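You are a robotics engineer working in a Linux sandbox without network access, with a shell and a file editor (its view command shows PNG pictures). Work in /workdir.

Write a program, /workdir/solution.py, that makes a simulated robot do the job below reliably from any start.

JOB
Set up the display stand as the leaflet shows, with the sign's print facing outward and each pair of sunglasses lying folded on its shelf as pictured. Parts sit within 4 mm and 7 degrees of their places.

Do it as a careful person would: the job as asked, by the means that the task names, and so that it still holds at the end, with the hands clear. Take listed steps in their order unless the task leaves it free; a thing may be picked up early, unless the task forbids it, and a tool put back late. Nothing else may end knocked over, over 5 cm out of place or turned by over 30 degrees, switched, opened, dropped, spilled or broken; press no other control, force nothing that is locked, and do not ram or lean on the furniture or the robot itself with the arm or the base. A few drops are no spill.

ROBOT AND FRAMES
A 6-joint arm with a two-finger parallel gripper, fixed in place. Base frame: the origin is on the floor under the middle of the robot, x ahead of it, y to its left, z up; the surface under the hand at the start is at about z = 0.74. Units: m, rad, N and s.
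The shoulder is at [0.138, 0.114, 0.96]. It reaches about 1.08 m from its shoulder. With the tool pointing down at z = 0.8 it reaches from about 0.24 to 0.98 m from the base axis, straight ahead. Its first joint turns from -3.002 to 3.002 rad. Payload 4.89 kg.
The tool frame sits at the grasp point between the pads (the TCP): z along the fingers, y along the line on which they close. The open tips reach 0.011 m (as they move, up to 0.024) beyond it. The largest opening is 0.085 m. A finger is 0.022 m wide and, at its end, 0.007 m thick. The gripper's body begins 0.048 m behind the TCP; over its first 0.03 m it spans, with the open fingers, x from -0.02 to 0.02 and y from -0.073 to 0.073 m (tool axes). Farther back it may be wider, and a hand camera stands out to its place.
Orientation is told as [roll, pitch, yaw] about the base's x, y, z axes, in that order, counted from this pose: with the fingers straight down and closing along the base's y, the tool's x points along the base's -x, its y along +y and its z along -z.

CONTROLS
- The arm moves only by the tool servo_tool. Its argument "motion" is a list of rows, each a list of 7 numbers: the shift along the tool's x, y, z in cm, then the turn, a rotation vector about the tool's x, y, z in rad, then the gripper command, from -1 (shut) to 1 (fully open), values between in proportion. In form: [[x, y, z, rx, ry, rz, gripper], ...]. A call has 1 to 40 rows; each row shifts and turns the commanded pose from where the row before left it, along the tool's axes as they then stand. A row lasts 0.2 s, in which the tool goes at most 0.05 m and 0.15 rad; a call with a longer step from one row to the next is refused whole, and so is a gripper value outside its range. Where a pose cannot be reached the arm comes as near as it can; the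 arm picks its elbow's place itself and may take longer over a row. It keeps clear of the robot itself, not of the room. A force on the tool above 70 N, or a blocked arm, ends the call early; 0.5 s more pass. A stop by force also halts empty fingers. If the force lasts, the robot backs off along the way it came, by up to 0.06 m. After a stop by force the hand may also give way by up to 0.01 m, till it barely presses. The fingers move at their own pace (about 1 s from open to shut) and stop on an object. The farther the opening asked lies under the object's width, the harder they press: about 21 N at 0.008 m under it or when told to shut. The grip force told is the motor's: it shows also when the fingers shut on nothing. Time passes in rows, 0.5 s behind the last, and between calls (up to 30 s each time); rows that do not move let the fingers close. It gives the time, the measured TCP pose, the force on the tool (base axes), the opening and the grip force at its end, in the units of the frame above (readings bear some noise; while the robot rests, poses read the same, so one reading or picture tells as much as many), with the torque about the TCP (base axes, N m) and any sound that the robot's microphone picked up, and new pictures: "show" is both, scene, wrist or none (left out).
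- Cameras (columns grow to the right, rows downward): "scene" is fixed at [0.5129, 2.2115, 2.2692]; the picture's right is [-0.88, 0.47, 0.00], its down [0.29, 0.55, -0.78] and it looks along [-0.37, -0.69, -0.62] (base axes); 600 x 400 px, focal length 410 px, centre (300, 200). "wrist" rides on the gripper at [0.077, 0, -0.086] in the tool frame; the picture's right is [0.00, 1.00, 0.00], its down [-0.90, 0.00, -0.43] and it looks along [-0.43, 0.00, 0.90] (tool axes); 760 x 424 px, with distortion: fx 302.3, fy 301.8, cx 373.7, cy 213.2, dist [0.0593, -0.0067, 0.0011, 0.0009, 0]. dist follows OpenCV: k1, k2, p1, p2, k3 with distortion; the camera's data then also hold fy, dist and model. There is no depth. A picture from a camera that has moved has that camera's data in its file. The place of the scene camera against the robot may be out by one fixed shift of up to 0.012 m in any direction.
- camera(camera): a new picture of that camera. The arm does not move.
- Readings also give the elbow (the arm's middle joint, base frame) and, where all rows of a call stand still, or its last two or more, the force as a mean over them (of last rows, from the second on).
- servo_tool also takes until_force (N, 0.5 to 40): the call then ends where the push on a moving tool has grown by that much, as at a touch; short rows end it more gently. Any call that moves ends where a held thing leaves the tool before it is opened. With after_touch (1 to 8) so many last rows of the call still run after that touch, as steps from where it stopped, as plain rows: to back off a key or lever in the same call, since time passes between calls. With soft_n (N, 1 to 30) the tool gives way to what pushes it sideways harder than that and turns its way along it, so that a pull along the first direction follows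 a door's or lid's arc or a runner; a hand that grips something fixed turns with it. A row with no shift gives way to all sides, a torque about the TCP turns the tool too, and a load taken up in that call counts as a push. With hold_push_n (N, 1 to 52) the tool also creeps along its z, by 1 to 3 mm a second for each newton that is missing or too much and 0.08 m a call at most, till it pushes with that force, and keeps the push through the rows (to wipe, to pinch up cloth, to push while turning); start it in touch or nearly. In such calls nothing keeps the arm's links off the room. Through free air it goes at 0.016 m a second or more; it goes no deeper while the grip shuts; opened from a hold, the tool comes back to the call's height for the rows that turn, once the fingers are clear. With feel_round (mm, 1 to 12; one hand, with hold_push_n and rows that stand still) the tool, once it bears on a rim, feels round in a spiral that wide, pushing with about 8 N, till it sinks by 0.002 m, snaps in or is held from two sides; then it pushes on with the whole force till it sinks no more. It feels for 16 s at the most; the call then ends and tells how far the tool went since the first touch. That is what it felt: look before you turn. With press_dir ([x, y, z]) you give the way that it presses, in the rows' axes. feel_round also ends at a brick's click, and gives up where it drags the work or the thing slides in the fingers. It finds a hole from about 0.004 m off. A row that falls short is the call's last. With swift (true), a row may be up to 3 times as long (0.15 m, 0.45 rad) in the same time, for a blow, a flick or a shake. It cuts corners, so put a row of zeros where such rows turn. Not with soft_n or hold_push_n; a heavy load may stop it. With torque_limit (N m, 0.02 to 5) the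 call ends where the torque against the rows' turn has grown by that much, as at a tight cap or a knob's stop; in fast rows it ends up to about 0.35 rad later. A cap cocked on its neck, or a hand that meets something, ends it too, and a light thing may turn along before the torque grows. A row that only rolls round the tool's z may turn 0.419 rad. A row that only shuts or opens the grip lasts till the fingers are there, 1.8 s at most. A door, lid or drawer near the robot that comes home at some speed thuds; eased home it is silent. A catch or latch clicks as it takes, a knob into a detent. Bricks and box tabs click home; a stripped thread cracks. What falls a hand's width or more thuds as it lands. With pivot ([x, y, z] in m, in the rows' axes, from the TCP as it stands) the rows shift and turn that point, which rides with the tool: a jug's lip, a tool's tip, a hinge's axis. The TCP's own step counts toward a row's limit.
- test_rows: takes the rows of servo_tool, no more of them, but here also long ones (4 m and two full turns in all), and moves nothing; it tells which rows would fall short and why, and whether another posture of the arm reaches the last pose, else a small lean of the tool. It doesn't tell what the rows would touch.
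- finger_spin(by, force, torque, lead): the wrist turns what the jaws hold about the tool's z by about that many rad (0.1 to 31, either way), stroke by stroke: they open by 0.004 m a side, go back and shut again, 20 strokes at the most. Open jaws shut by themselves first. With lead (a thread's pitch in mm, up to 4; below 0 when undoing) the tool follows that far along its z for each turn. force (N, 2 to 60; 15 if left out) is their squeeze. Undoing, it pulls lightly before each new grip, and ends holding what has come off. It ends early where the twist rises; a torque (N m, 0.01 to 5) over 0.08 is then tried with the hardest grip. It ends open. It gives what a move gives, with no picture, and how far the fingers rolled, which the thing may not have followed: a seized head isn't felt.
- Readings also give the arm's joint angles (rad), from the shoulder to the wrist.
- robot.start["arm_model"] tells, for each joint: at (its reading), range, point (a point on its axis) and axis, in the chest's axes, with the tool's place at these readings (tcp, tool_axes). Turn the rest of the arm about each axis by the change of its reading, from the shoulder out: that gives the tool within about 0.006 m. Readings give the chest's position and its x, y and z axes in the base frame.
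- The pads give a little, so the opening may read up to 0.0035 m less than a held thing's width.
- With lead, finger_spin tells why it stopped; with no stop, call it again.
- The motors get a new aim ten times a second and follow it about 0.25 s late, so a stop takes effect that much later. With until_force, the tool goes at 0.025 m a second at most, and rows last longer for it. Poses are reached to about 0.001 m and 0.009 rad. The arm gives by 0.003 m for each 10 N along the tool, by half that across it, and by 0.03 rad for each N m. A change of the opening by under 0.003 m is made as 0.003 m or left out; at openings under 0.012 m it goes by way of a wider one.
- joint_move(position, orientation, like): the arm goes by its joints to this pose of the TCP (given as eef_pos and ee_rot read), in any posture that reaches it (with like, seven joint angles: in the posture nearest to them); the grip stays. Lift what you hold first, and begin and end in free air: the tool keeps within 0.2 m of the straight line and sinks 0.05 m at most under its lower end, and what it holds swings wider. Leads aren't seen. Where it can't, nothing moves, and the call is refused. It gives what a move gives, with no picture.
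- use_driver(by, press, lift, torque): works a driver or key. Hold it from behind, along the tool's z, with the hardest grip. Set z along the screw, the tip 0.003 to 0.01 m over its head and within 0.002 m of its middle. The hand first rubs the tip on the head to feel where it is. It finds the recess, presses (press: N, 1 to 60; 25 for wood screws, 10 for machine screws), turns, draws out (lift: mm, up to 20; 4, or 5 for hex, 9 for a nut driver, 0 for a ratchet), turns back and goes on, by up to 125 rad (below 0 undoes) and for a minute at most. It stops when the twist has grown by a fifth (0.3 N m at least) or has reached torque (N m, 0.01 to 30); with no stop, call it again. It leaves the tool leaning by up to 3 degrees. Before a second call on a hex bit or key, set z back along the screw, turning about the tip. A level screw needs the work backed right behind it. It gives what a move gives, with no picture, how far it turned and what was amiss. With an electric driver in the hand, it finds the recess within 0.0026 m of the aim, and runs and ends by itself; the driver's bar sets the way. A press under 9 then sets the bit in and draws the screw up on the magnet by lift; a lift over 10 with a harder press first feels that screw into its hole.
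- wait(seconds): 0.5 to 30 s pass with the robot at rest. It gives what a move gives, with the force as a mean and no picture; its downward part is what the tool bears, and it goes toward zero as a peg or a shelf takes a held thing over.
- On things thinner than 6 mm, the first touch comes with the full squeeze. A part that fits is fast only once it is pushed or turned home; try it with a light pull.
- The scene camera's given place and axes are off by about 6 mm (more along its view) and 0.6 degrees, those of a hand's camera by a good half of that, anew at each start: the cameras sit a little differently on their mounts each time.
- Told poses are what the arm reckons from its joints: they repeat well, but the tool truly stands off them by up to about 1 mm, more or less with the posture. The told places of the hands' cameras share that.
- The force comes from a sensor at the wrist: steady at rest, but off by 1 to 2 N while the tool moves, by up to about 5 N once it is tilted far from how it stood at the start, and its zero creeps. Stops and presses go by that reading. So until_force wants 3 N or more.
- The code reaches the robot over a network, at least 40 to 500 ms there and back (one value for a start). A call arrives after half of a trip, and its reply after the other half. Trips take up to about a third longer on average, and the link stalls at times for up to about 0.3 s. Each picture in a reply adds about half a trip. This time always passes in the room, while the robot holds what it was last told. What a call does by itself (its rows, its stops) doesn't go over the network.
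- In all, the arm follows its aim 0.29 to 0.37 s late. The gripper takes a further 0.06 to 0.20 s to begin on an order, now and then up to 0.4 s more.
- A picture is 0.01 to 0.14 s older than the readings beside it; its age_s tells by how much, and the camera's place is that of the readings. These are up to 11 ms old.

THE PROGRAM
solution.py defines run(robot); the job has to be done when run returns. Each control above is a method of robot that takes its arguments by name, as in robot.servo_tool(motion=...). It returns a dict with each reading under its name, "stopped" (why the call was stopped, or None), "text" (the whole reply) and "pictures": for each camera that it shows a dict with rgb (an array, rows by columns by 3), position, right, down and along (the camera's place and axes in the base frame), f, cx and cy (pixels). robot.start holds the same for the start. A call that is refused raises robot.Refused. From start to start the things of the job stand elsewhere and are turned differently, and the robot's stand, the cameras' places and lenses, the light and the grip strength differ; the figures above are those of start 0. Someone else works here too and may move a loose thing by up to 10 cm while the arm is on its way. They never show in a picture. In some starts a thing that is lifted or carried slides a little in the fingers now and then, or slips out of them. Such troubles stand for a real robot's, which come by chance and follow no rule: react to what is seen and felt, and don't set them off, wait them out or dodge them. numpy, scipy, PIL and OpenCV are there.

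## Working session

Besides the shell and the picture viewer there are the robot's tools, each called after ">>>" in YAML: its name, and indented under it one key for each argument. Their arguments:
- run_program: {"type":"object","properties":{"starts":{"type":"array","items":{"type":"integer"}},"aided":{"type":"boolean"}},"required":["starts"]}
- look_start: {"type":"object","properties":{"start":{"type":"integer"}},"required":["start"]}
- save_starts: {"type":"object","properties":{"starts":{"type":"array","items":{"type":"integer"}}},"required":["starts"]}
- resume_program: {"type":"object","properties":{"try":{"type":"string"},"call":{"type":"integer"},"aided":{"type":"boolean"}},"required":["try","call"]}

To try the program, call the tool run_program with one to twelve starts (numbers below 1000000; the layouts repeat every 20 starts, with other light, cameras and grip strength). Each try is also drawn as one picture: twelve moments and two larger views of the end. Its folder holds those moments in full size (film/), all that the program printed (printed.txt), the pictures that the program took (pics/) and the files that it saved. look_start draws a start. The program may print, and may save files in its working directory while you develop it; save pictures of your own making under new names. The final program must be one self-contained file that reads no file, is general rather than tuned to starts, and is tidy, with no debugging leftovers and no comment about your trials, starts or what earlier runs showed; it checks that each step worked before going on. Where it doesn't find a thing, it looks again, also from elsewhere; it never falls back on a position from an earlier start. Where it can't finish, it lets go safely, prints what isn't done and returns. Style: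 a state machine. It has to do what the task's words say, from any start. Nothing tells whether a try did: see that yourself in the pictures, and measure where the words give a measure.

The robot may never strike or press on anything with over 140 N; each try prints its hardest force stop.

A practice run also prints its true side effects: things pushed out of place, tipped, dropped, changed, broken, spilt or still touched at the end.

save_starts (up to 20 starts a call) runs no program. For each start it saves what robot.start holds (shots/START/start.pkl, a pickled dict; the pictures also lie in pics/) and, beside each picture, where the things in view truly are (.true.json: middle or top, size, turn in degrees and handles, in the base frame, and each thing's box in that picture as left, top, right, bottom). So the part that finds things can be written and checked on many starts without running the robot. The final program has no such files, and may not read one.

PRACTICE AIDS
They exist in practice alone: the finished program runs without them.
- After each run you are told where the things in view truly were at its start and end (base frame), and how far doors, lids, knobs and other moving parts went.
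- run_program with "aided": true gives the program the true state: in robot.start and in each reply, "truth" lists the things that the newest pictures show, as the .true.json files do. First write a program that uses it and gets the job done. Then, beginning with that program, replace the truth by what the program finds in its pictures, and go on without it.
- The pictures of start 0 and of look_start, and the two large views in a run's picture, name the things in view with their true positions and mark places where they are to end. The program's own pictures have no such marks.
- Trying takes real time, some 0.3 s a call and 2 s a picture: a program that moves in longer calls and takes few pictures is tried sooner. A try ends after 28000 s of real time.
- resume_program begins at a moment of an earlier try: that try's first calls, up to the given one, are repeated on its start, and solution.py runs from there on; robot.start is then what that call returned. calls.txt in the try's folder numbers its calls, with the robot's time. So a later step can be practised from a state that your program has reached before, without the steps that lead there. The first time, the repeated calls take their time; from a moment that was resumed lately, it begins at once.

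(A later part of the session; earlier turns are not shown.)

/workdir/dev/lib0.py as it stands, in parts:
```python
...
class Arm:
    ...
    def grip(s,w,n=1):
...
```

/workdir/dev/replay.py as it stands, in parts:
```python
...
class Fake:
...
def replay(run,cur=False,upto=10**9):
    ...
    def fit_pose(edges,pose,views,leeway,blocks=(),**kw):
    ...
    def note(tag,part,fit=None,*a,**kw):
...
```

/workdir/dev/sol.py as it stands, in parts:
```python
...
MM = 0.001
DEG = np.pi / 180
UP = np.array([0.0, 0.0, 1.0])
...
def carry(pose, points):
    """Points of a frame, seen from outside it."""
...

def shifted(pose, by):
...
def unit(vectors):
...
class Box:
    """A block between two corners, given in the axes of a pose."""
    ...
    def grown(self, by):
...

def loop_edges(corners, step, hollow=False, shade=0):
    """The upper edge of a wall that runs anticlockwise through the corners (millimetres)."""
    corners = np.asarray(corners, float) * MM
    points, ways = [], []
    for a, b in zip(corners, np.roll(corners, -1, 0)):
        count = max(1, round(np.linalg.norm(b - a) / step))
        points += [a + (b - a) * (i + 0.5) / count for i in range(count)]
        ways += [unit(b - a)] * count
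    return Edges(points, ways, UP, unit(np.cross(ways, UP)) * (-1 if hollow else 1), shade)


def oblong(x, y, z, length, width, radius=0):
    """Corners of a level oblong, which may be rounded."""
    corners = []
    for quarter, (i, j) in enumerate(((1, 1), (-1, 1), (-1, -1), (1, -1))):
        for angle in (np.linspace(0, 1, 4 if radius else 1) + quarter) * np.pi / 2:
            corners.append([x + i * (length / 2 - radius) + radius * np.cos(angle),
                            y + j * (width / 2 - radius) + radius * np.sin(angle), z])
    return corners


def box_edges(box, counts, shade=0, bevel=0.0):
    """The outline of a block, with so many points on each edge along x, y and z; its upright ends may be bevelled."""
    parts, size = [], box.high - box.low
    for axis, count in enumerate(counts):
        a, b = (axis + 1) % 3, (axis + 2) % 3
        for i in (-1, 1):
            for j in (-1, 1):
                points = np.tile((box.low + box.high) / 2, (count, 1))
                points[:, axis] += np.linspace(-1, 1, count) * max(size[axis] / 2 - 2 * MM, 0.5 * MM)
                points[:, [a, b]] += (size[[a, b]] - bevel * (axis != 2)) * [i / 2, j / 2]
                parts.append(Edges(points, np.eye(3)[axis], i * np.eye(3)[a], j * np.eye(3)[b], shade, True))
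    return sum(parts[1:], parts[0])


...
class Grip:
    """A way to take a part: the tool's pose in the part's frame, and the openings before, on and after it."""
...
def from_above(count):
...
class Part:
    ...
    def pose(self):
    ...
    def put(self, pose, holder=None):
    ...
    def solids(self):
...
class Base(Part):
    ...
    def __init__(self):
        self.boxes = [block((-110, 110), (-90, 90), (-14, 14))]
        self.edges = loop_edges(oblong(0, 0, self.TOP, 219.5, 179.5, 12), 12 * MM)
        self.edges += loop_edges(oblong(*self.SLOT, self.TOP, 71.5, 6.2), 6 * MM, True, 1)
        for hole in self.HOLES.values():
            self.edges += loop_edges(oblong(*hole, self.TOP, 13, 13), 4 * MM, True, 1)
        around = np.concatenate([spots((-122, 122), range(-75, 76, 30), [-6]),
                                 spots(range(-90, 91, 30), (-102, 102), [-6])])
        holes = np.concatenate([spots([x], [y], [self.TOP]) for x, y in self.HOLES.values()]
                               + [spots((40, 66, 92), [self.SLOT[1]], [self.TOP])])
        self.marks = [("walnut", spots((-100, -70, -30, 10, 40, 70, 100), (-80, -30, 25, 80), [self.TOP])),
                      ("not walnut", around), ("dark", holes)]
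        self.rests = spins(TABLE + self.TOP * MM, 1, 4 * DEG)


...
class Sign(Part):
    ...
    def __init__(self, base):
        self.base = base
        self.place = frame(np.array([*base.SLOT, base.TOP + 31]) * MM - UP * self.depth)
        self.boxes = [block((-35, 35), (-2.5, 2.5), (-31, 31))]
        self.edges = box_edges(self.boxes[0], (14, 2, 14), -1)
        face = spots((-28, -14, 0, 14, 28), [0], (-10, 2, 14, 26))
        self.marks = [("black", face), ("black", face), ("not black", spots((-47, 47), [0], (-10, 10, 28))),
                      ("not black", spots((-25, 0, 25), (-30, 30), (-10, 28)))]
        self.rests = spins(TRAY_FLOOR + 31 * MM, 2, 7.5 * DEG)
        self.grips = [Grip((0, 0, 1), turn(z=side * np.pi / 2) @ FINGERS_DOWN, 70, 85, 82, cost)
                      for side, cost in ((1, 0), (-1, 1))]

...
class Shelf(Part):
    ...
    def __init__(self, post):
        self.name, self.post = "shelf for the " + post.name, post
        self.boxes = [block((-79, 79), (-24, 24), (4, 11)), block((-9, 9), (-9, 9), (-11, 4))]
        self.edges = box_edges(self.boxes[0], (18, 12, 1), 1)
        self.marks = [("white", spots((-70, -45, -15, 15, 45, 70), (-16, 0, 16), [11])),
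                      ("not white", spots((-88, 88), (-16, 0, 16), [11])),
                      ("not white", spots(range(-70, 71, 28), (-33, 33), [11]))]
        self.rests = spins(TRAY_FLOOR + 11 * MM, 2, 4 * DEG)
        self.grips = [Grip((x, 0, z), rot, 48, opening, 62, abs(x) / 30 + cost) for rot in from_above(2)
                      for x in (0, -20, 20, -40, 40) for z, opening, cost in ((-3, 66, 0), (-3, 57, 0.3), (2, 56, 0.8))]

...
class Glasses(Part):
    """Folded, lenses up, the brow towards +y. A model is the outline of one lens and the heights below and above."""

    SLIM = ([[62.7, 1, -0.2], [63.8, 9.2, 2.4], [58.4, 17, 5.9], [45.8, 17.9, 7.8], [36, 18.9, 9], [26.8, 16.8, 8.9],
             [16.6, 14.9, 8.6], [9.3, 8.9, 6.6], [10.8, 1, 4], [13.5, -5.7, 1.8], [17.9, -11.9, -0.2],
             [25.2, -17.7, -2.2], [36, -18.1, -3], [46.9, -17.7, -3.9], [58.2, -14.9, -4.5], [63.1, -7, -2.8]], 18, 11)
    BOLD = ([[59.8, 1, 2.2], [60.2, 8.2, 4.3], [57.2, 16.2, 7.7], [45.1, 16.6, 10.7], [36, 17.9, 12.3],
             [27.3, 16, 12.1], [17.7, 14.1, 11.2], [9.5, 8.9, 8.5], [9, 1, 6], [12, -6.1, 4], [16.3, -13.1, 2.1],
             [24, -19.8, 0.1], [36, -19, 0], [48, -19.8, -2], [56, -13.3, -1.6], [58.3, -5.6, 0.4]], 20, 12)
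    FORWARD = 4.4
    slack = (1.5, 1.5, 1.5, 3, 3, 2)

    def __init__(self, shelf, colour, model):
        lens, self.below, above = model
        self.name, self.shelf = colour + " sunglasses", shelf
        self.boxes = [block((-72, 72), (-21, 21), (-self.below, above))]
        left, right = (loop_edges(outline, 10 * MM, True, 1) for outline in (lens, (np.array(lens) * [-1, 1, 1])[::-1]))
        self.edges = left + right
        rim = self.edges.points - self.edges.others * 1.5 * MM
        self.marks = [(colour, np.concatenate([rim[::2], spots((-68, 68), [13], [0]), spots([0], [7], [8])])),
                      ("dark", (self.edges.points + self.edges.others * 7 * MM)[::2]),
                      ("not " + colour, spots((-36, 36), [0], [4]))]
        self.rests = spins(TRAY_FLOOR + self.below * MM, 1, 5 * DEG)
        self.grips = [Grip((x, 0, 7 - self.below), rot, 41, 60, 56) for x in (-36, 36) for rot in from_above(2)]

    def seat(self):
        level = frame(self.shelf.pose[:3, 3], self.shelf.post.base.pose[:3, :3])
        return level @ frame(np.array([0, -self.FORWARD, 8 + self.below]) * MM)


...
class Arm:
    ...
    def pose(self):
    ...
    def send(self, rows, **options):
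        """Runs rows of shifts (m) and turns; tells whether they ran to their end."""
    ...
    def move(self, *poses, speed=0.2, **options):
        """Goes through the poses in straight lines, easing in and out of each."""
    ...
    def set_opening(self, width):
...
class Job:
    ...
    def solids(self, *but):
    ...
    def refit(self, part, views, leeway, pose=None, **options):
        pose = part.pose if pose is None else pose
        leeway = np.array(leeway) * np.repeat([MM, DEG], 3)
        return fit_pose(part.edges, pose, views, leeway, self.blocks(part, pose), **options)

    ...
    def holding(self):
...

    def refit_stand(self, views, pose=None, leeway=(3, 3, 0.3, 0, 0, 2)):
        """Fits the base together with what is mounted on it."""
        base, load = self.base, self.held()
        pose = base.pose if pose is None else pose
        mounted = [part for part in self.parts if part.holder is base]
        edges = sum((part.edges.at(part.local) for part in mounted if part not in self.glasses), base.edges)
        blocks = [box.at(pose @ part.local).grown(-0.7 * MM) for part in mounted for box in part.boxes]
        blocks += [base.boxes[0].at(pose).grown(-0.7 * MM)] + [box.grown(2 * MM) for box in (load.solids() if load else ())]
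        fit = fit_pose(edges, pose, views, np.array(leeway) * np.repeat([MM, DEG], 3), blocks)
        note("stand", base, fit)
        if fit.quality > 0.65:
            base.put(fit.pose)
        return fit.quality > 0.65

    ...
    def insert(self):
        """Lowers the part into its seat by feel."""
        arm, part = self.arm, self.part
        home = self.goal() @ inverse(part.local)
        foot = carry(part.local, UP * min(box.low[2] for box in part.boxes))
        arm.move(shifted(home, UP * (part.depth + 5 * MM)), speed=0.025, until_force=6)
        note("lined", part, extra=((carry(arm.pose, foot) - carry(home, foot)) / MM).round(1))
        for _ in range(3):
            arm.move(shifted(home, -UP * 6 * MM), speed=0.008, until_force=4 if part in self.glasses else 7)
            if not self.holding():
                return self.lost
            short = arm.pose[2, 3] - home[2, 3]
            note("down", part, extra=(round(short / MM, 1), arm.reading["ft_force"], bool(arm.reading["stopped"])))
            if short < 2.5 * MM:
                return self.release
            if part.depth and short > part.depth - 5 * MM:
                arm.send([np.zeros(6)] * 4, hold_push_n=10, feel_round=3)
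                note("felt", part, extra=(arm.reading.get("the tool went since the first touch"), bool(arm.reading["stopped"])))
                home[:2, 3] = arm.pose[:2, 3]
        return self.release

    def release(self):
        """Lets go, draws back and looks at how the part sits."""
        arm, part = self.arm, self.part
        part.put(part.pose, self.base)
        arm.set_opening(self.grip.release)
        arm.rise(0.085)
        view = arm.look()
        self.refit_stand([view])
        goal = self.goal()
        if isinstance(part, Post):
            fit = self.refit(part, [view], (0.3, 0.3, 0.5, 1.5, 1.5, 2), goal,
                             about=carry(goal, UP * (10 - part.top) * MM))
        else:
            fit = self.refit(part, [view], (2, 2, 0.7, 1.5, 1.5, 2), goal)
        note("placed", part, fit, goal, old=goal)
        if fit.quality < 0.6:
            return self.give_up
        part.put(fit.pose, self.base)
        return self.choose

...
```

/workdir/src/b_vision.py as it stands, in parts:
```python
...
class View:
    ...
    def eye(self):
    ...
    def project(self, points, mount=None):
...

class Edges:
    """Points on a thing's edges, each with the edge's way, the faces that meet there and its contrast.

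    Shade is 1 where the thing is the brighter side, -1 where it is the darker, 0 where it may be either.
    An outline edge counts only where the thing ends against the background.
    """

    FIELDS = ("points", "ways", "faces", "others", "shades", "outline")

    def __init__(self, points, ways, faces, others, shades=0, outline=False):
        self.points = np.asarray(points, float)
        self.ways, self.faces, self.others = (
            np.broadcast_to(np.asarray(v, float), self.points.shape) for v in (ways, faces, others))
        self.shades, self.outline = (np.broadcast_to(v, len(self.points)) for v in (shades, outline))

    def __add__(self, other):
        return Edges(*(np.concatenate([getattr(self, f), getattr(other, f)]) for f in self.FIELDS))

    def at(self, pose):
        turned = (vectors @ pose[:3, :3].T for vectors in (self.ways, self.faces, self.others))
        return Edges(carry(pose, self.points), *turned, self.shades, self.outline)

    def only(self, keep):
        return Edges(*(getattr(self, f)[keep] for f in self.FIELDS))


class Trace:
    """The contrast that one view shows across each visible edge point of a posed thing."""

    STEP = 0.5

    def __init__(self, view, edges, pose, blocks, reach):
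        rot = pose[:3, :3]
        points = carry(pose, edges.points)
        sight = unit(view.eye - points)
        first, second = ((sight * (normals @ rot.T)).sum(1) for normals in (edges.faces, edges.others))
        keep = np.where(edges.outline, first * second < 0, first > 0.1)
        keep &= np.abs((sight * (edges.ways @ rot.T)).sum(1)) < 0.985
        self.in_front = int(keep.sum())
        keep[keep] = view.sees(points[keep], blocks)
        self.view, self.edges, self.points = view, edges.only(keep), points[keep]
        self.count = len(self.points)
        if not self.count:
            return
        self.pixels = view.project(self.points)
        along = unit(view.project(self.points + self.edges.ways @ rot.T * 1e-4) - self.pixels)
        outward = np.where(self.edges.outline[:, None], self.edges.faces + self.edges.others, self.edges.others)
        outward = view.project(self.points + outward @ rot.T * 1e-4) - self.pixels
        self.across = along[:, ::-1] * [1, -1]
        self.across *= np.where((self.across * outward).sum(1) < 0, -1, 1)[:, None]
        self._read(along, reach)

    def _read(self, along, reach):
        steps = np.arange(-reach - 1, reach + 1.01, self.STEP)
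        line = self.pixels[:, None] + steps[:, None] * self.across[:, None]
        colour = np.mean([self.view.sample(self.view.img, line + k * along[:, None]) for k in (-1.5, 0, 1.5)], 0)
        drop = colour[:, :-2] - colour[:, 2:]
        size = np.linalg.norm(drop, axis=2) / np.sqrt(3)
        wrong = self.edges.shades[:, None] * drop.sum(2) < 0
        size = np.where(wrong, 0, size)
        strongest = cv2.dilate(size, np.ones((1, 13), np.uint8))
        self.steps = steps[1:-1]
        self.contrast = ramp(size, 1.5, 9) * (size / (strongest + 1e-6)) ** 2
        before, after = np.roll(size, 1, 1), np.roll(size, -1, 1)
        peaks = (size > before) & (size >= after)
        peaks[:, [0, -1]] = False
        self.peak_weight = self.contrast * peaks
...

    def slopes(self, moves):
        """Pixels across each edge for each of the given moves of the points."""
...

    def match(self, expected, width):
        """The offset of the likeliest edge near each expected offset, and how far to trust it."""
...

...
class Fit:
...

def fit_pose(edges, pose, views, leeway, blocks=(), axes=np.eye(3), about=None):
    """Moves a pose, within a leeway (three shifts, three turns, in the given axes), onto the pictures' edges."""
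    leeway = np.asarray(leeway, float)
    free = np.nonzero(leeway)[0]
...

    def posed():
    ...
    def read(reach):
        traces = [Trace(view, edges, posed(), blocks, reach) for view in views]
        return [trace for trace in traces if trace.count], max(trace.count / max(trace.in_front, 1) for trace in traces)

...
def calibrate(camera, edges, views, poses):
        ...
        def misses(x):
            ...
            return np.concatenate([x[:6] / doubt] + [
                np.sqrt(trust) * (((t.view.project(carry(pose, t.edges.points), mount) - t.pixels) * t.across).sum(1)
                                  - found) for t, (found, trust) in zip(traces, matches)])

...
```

View /workdir/dev/a.png

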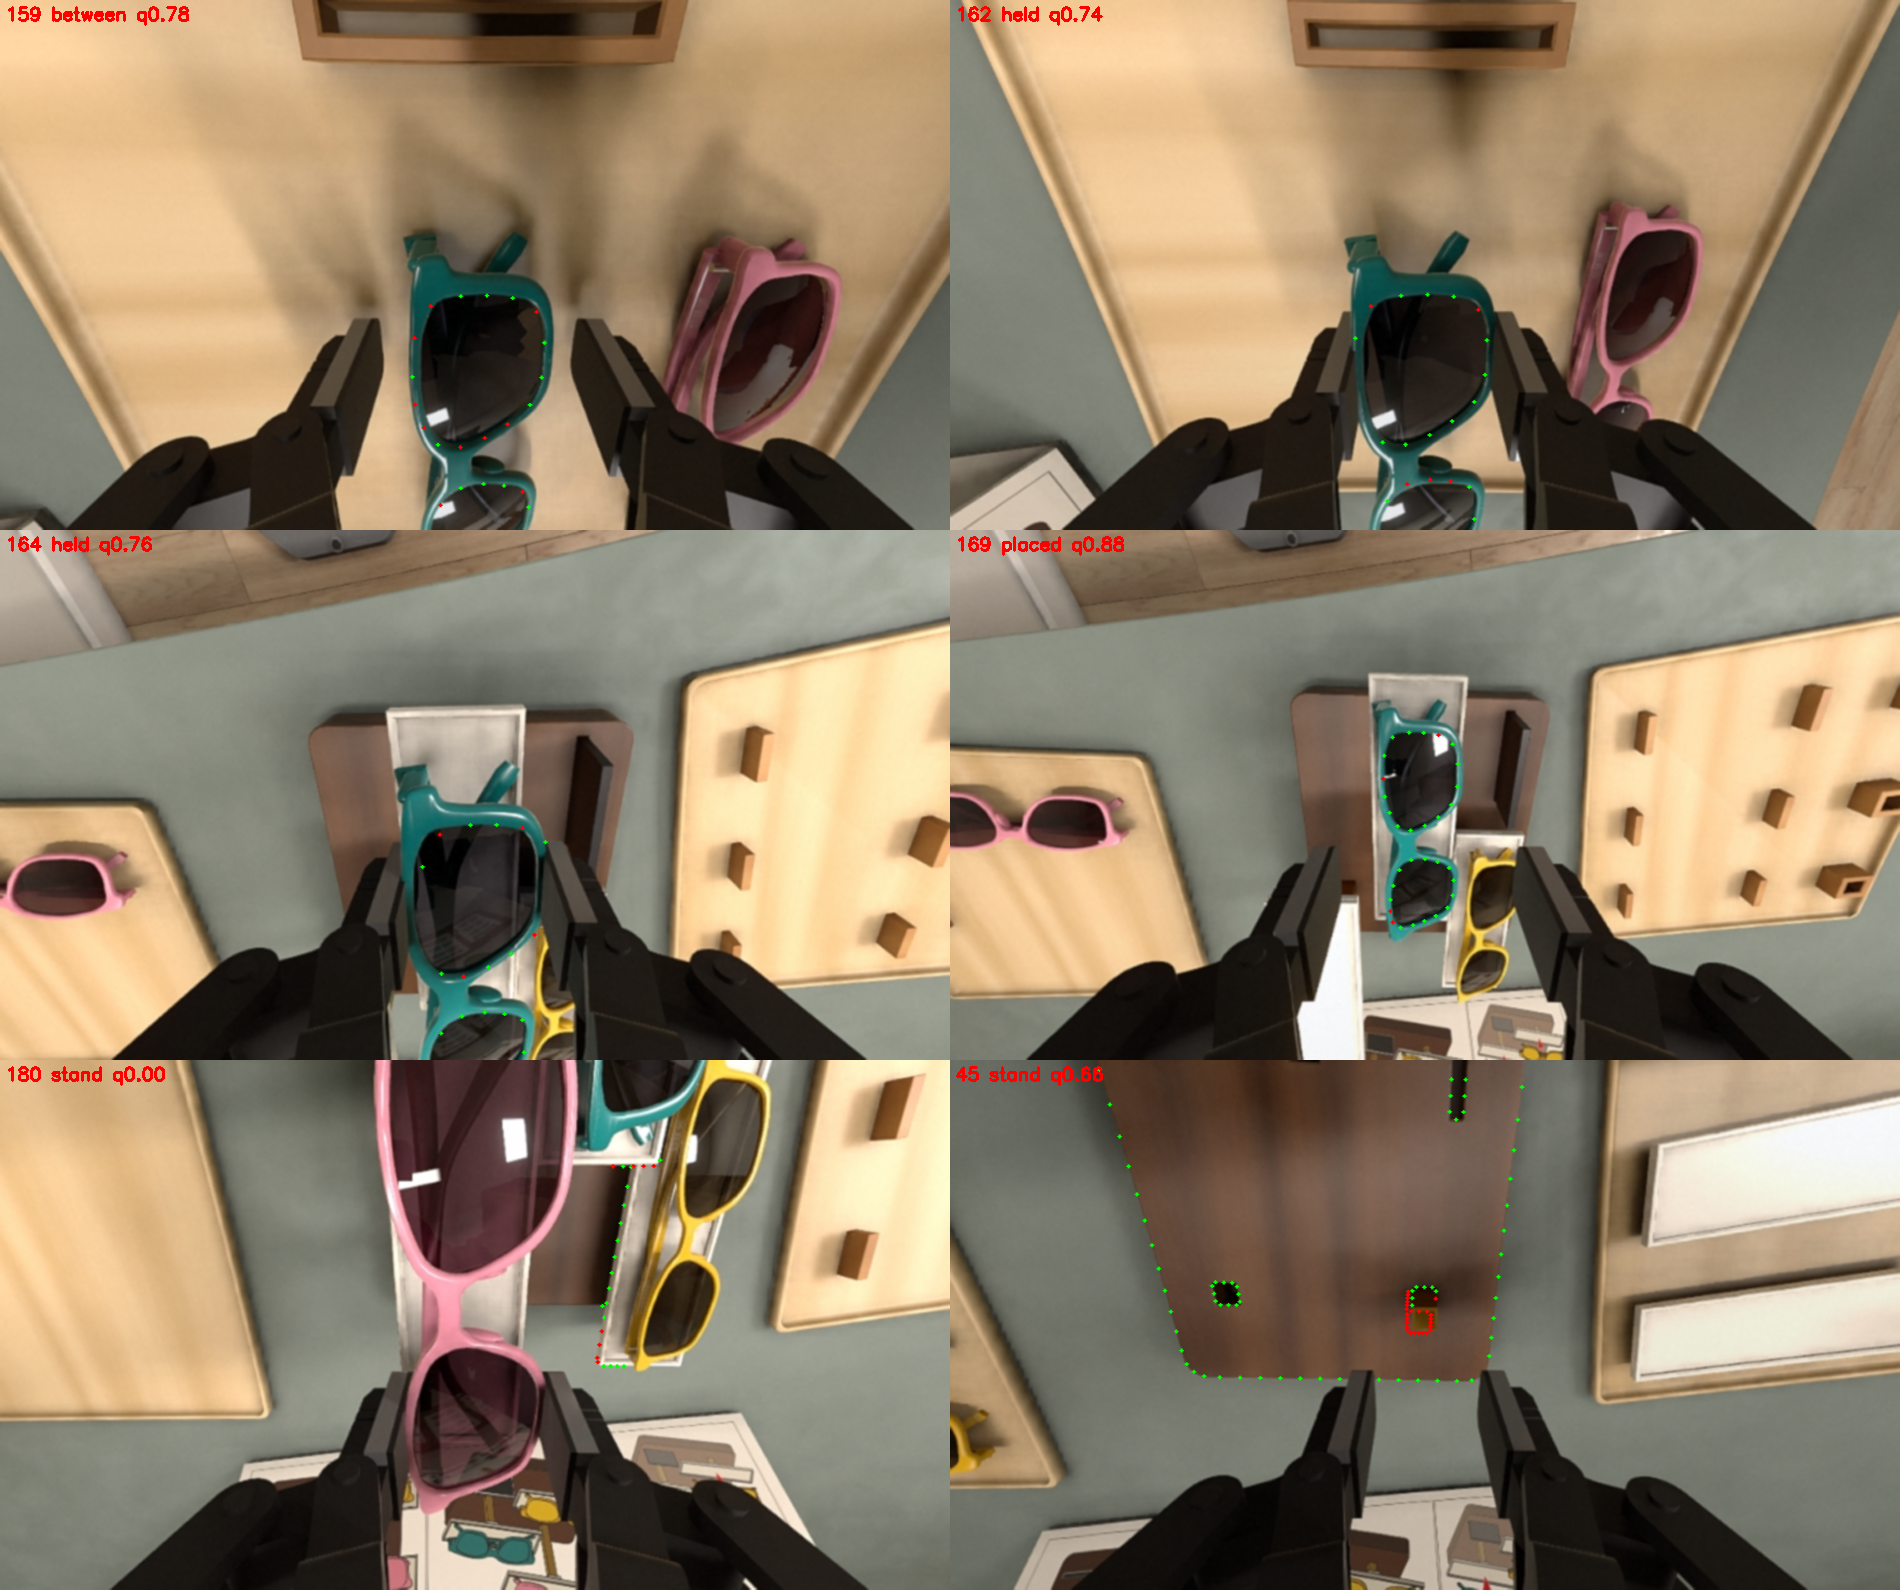

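```bash
cd /workdir && cat > dev/ed.py <<'E'
def sub(p,a,b):
    s=open(p).read(); assert a in s,(p,a); open(p,'w').write(s.replace(a,b))
def cut(p,a,b,new):
    s=open(p).read(); i=s.index(a); j=s.index(b,i) if b else len(s); open(p,'w').write(s[:i]+new+s[j:])
G,V,M,A,J=['/workdir/src/'+n for n in('a_geometry.py','b_vision.py','c_models.py','d_arm.py','e_job.py')]
E
python3 - <<'E'
import sys;sys.path.insert(0,'dev')
from ed import *
cut(V,'class Edges:','    def __add__','''ANY, BRIGHTER, DARKER = np.zeros(3), np.ones(3), -np.ones(3)


class Edges:
    """Points on a thing's edges, each with the edge's way, the two faces that meet there and its shade.

    The shade is the colour by which the thing differs from what lies beyond the edge, or ANY.
    An outline edge counts only where the thing ends against the background, any other while its first face shows.
    """

    FIELDS = ("points", "ways", "faces", "others", "shades", "outline")

    def __init__(self, points, ways, faces, others, shades=ANY, outline=False):
        self.points = np.asarray(points, float)
        self.ways, self.faces, self.others, self.shades = (
            np.broadcast_to(unit(np.asarray(v, float)), self.points.shape) for v in (ways, faces, others, shades))
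        self.outline = np.broadcast_to(outline, len(self.points))

''')
sub(V,'''        self.across *= np.where((self.across * outward).sum(1) < 0, -1, 1)[:, None]
''','''        self.across *= np.where((self.across * outward).sum(1) < 0, -1, 1)[:, None]
        self.scale = np.maximum(1, self.GRAIN * view.focal[0] / np.linalg.norm(self.points - view.eye, axis=1))
''')
sub(V,'''    """The contrast that one view shows across each visible edge point of a posed thing."""

    STEP = 0.5
''','''    """The contrast that one view shows across each visible edge point of a posed thing.

    Offsets count in pixels, or close up in the grain of the models.
    """

    STEP = 0.5
    GRAIN = 0.5 * MM
''')
sub(V,"steps[:, None] * self.across[:, None]","steps[:, None] * (self.across * self.scale[:, None])[:, None]")
sub(V,'''        size = np.linalg.norm(drop, axis=2) / np.sqrt(3)
        wrong = self.edges.shades[:, None] * drop.sum(2) < 0
        size = np.where(wrong, 0, size)
''','''        shades = self.edges.shades[:, None]
        size = np.where(shades.any(2), np.maximum((drop * shades).sum(2), 0), np.linalg.norm(drop, axis=2)) / np.sqrt(3)
''')
cut(V,'    def slopes','    def match','''    def offsets(self, points, mount=None):
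        """How far across the edges these points show from the traced ones."""
        return ((self.view.project(points, mount) - self.pixels) * self.across).sum(1) / self.scale

    def slopes(self, moves):
        return np.stack([self.offsets(self.points + move * 1e-4) for move in moves], 1) / 1e-4

''')
sub(V,'''                np.sqrt(trust) * (((t.view.project(carry(pose, t.edges.points), mount) - t.pixels) * t.across).sum(1)
                                  - found) for t, (found, trust) in zip(traces, matches)])''','''                np.sqrt(trust) * (trace.offsets(carry(pose, trace.edges.points), mount) - found)
                for trace, (found, trust) in zip(traces, matches)])''')
sub(V,'''def fit_pose(edges, pose, views, leeway, blocks=(), axes=np.eye(3), about=None):
    """Moves a pose, within a leeway (three shifts, three turns, in the given axes), onto the pictures' edges."""
    leeway = np.asarray(leeway, float)''','''def fit_pose(edges, pose, views, leeway, blocks=(), own=(), axes=np.eye(3), about=None):
    """Moves a pose onto the pictures' edges.

    The leeway is three shifts (mm) and three turns (degrees) in the given axes. Blocks stand in the room and may
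    hide edges; so may the thing's own boxes, which move with it.
    """
    leeway = np.array(leeway) * np.repeat([MM, DEG], 3)''')
sub(V,'''        traces = [Trace(view, edges, posed(), blocks, reach) for view in views]''','''        now = posed()
        traces = [Trace(view, edges, now, [*blocks, *(box.at(now) for box in own)], reach) for view in views]''')
sub(M,"hollow=False, shade=0","hollow=False, shade=ANY")
sub(M,"shade=0, bevel","shade=ANY, bevel")
sub(M,"6 * MM, True, 1)","6 * MM, True, BRIGHTER)")
sub(M,"4 * MM, True, 1)","4 * MM, True, BRIGHTER)")
sub(M,"(14, 2, 14), -1)","(14, 2, 14), DARKER)")
sub(M,"(18, 12, 1), 1)","(18, 12, 1), BRIGHTER)")
sub(M,"""        left, right = (loop_edges(outline, 10 * MM, True, 1) for outline in (lens, (np.array(lens) * [-1, 1, 1])[::-1]))
""","""        lens = rounded(np.array(lens))
        left, right = (loop_edges(outline, 10 * MM, True, self.SHADES[colour])
                       for outline in (lens, (lens * [-1, 1, 1])[::-1]))
""")
sub(M,"rim[::2]","rim[::4]");sub(M,"7 * MM)[::2]","7 * MM)[::4]")
sub(M,"""    FORWARD = 4.4
""","""    SHADES = {"yellow": (0.55, 0.35, -0.75), "teal": (-0.8, 0.45, 0.45), "pink": (0.85, -0.5, -0.05)}
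    FORWARD = 4.4
""")
sub(M,"def oblong(",'''def rounded(corners):
    """A closed line with twice the corners, on a smooth curve through the given ones."""
    ahead, beyond, behind = (np.roll(corners, step, 0) for step in (-1, -2, 1))
    return np.stack([corners, (9 * (corners + ahead) - beyond - behind) / 16], 1).reshape(-1, 3)


def oblong(''')
sub(M,"""Grip((x, 0, 7 - self.below), rot, 41, 60, 56) for x in (-36, 36) for rot in from_above(2)]""",
"""Grip((x, 0, 7 - self.below), rot, 41, 60, 56, float(x * rot[0, 0] < 0))
                      for x in (-36, 36) for rot in from_above(2)]""")
sub(J,"""        leeway = np.array(leeway) * np.repeat([MM, DEG], 3)
        return fit_pose(part""","""        return fit_pose(part""")
cut(J,"    def refit_stand","        note(\"stand\"",'''    def refit_stand(self, views, pose=None, leeway=(3, 3, 0.3, 0, 0, 2)):
        """Fits the base together with what is mounted on it."""
        base = self.base
        mounted = [part for part in self.parts if part.holder is base]
        edges = sum((part.edges.at(part.local) for part in mounted), base.edges)
        own = [box.at(part.local) for part in mounted for box in part.boxes if part not in self.glasses] + base.boxes
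        own = [box.grown(-0.7 * MM) for box in own]
        own += [Box(part.boxes[0].low, part.boxes[0].high * [1, 1, -0.5], part.local) for part in mounted if part in self.glasses]
        blocks = [box.grown(2 * MM) for box in self.solids(base, self.leaflet, *mounted)]
        fit = fit_pose(edges, base.pose if pose is None else pose, views, leeway, blocks, own)
''')
sub(J,"""        part.put(part.pose, self.base)
        arm.set_opening(self.grip.release)""","""        part.put(part.pose)
        arm.set_opening(self.grip.release)""")
cut(J,"        for _ in range(3):\n            arm.move(shifted(home, -UP","    def release",'''        short, feels = np.inf, 0
        while feels < 3:
            before = short
            arm.move(shifted(home, -UP * 6 * MM), speed=0.008, until_force=4 if part in self.glasses else 9)
            if not self.holding():
                return self.lost
            short = arm.pose[2, 3] - home[2, 3]
            note("down", part, extra=(round(short / MM, 1), arm.reading["ft_force"], bool(arm.reading["stopped"])))
            if short < 2.5 * MM:
                return self.release
            if before - short < 1 * MM:
                feels += 1
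                if part.depth:
                    arm.send([np.zeros(6)] * 4, hold_push_n=10, feel_round=3)
                    note("felt", part, extra=(arm.reading.get("the tool went since the first touch"), bool(arm.reading["stopped"])))
                    home[:2, 3] = arm.pose[:2, 3]
        return self.release

''')
E
dev/build.sh dev/harness.py
cat > dev/rec_gl.py <<'E'
"""refit lens outlines from the runs' close views"""
import sys,numpy as np
from replay import *
from scipy.optimize import least_squares
import sol as S
from sol import *
N=16
obs0={'A':[],'B':[]}
for run in sys.argv[1:]:
    S0,job,cap=replay(run)
    for n,tag,part,fit in cap:
        if 'sungl' in part.name and tag in('found','between','placed') and fit.quality>.7:
            views=[v for v in fit.args[2] if np.linalg.norm(v.eye-fit.pose[:3,3])<.42]
            obs0['B' if 'teal' in part.name else 'A'].append((part.name.split()[0],fit.pose,views,tag))
for model,G in (('A',Glasses.SLIM),('B',Glasses.BOLD)):
    L0=np.array(G[0],float); items=obs0[model]
    nrm=unit(np.cross(np.roll(L0,-1,0)-np.roll(L0,1,0),UP))
    def lens(p): return L0+nrm*p[:N,None]+np.outer(p[N:2*N],UP)
    def edges(p,c='teal'):
        L=rounded(lens(p))
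        return loop_edges(L,1,True,Glasses.SHADES[c])+loop_edges((L*[-1,1,1])[::-1],1,True,Glasses.SHADES[c])
    def pts(p):
        L=rounded(lens(p));M=(L*[-1,1,1])[::-1]
        return np.concatenate([(X+np.roll(X,-1,0))/2 for X in(L,M)])*MM
    p=np.zeros(2*N); poses=[it[1] for it in items]
    for w in (2,2,1.5,1.5,1,1):
        obs=[];qs=[]
        for k,(c,p0,views,tag) in enumerate(items):
            E=edges(p,c)
            f=fit_pose(E,p0,views,(1,1,.7,.5,.5,1));poses[k]=f.pose;qs.append(f.quality)
            for v in views:
                t=Trace(v,E,poses[k],(),8)
                if t.count<10: continue
                idx=np.array([np.argmin(np.linalg.norm(E.points-x,axis=1)) for x in t.edges.points])
                obs.append((k,t,idx,*t.match(np.zeros(t.count),w)))
        def res(x):
            P=pts(x);z=lens(x)[:,2]
            r=[np.sqrt(tr)*(t.offsets(carry(poses[k],P[idx]))-f) for k,t,idx,f,tr in obs]
            d=x[N:]
            return np.concatenate(r+[x*.3,(2*d-np.roll(d,1)-np.roll(d,-1))*1.5])
        x=least_squares(res,p,loss='soft_l1',f_scale=.5,max_nfev=6);p=x.x
        print(model,len(obs),np.sqrt(np.mean(x.fun**2)).round(2),np.mean(qs).round(2),np.min(qs).round(2))
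    print(p.round(1));print(np.round(lens(p),1).tolist())
E
python3 dev/rec_gl.py 011_start1 011_start8 2>&1 | tail -30
```

```text
Not done: pink sunglasses
A 14 0.35 0.64 0.0
A 14 0.32 0.72 0.0
A 14 0.31 0.72 0.0
A 14 0.3 0.72 0.0
A 14 0.29 0.72 0.0
A 14 0.29 0.72 0.0
[ 0.3 -0.4 -1.1  0.3 -0.6  0.3 -0.5 -1.1  0.1 -0.3 -0.  -0.6  0.  -0.2
 -0.4 -0.9  0.6  0.4 -0.1 -0.4 -0.4 -0.5 -0.6 -0.4 -0.1  0.2  0.1 -0.
 -0.   0.1  0.3  0.6]
[[63.0, 1.0, 0.4], [63.4, 9.1, 2.8], [57.9, 16.0, 5.8], [45.8, 18.2, 7.4], [36.0, 18.3, 8.6], [26.7, 17.1, 8.4], [16.8, 14.4, 8.0], [10.3, 8.5, 6.2], [10.7, 1.0, 3.9], [13.8, -5.5, 2.0], [17.9, -11.9, -0.1], [25.4, -17.1, -2.2], [36.0, -18.1, -3.0], [46.9, -17.5, -3.8], [58.0, -14.6, -4.2], [62.3, -6.8, -2.2]]
B 9 0.45 0.63 0.0
B 9 0.31 0.82 0.0
B 9 0.3 0.82 0.0
B 9 0.31 0.82 0.0
B 9 0.29 0.82 0.0
B 9 0.29 0.82 0.0
[-0.3  0.  -1.9 -0.3 -1.4 -0.1 -0.2 -0.5 -0.2 -0.5 -0.2 -1.2 -0.1 -1.3
 -0.2 -0.1  0.1 -0.1 -0.8 -1.4 -1.7 -1.3 -0.5  0.4  0.6  0.2 -0.1 -0.3
 -0.3 -0.2 -0.   0.1]
[[59.5, 1.0, 2.3], [60.2, 8.2, 4.2], [56.3, 14.5, 6.9], [45.1, 16.3, 9.3], [36.0, 16.5, 10.6], [27.3, 15.9, 10.8], [17.8, 13.9, 10.7], [9.9, 8.6, 8.9], [9.2, 1.0, 6.6], [12.4, -5.9, 4.2], [16.4, -13.0, 2.0], [24.3, -18.7, -0.2], [36.0, -18.9, -0.3], [47.6, -18.5, -2.2], [55.8, -13.2, -1.6], [58.2, -5.6, 0.5]]
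```

```bash
cd /workdir && wc -l src/*.py dev/*.py && cat dev/build.sh dev/harness.py
```

```text
   141 src/a_geometry.py
   351 src/b_vision.py
   248 src/c_models.py
   104 src/d_arm.py
   367 src/e_job.py
    40 dev/cal1.py
    34 dev/cal2.py
    34 dev/cal3.py
    17 dev/cal4.py
    41 dev/cam.py
    24 dev/data.py
     5 dev/ed.py
    37 dev/harness.py
    16 dev/lay.py
    36 dev/leaf.py
    40 dev/lib0.py
    10 dev/mont.py
    21 dev/p1.py
    38 dev/p2.py
    25 dev/p3.py
    37 dev/p4.py
    31 dev/p5.py
    30 dev/p6.py
    17 dev/rec.py
    43 dev/rec_gl.py
    51 dev/replay.py
  1219 dev/sol.py
    21 dev/t_base.py
    16 dev/t_cues.py
    25 dev/t_find.py
    25 dev/t_stat.py
  3144 total
#!/bin/sh
# usage: build.sh [extra dev file]
cd /workdir
python3 - "$@" <<'P'
import glob,sys
txt='\n\n'.join(open(f).read().rstrip('\n')+'\n' for f in sorted(glob.glob('src/*.py')))
open('dev/sol.py','w').write(txt)
open('solution.py','w').write(txt+''.join('\n\n'+open(f).read() for f in sys.argv[1:]))
P
import pickle
LOG = []
REC = []
def note(tag, part, fit=None, ref=None, extra='', old=None):
    line = '%3d %-10s %-8s' % (len(REC), tag, part.name.replace('shelf for the ', 'sh-')[:9])
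    if fit is not None:
        line += ' q%.2f s%.2f' % (fit.quality, fit.shown)
        old = part.pose if old is None else old
        if tag in ('found', 'calibrated') or old is None:
            line += ' at %s yaw %.1f' % (np.round(fit.pose[:3, 3], 4), heading(fit.pose[:, 0]) / DEG)
        else:
            R = np.eye(3) if ref is None else ref[:3, :3]
            line += ' d%s r%s' % (np.round(R.T @ (fit.pose - old)[:3, 3] / MM, 1), np.round(R.T @ rotvec(fit.pose[:3, :3] @ old[:3, :3].T) / DEG, 1))
    if isinstance(extra, str) and '\n' in extra:
        extra = ' | '.join(l for l in extra.split('\n') if l.split(':')[0] not in REC[-1][2] and 'joints allow' not in l)
    LOG.append(line + ' ' + str(extra))

class Tap:
    def __init__(self, robot):
        self.robot, self.start, self.Refused = robot, robot.start, robot.Refused
    def __getattr__(self, name):
        def call(**kw):
            r = getattr(self.robot, name)(**kw)
            REC.append((name, kw, r))
            if r.get('stopped') and 'until_force' not in kw or 'out of reach' in r['text']:
                LOG.append('%3d !! %s %s' % (len(REC), r.get('stopped'), 'REACH' if 'out of reach' in r['text'] else ''))
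            return r
        return call

_run = run
def run(robot):
    np.set_printoptions(suppress=True)
    try:
        _run(Tap(robot))
    finally:
        open('log.txt', 'w').write('\n'.join(LOG) + '\n')
        pickle.dump((robot.start, REC), open('rec.pkl', 'wb'))
```

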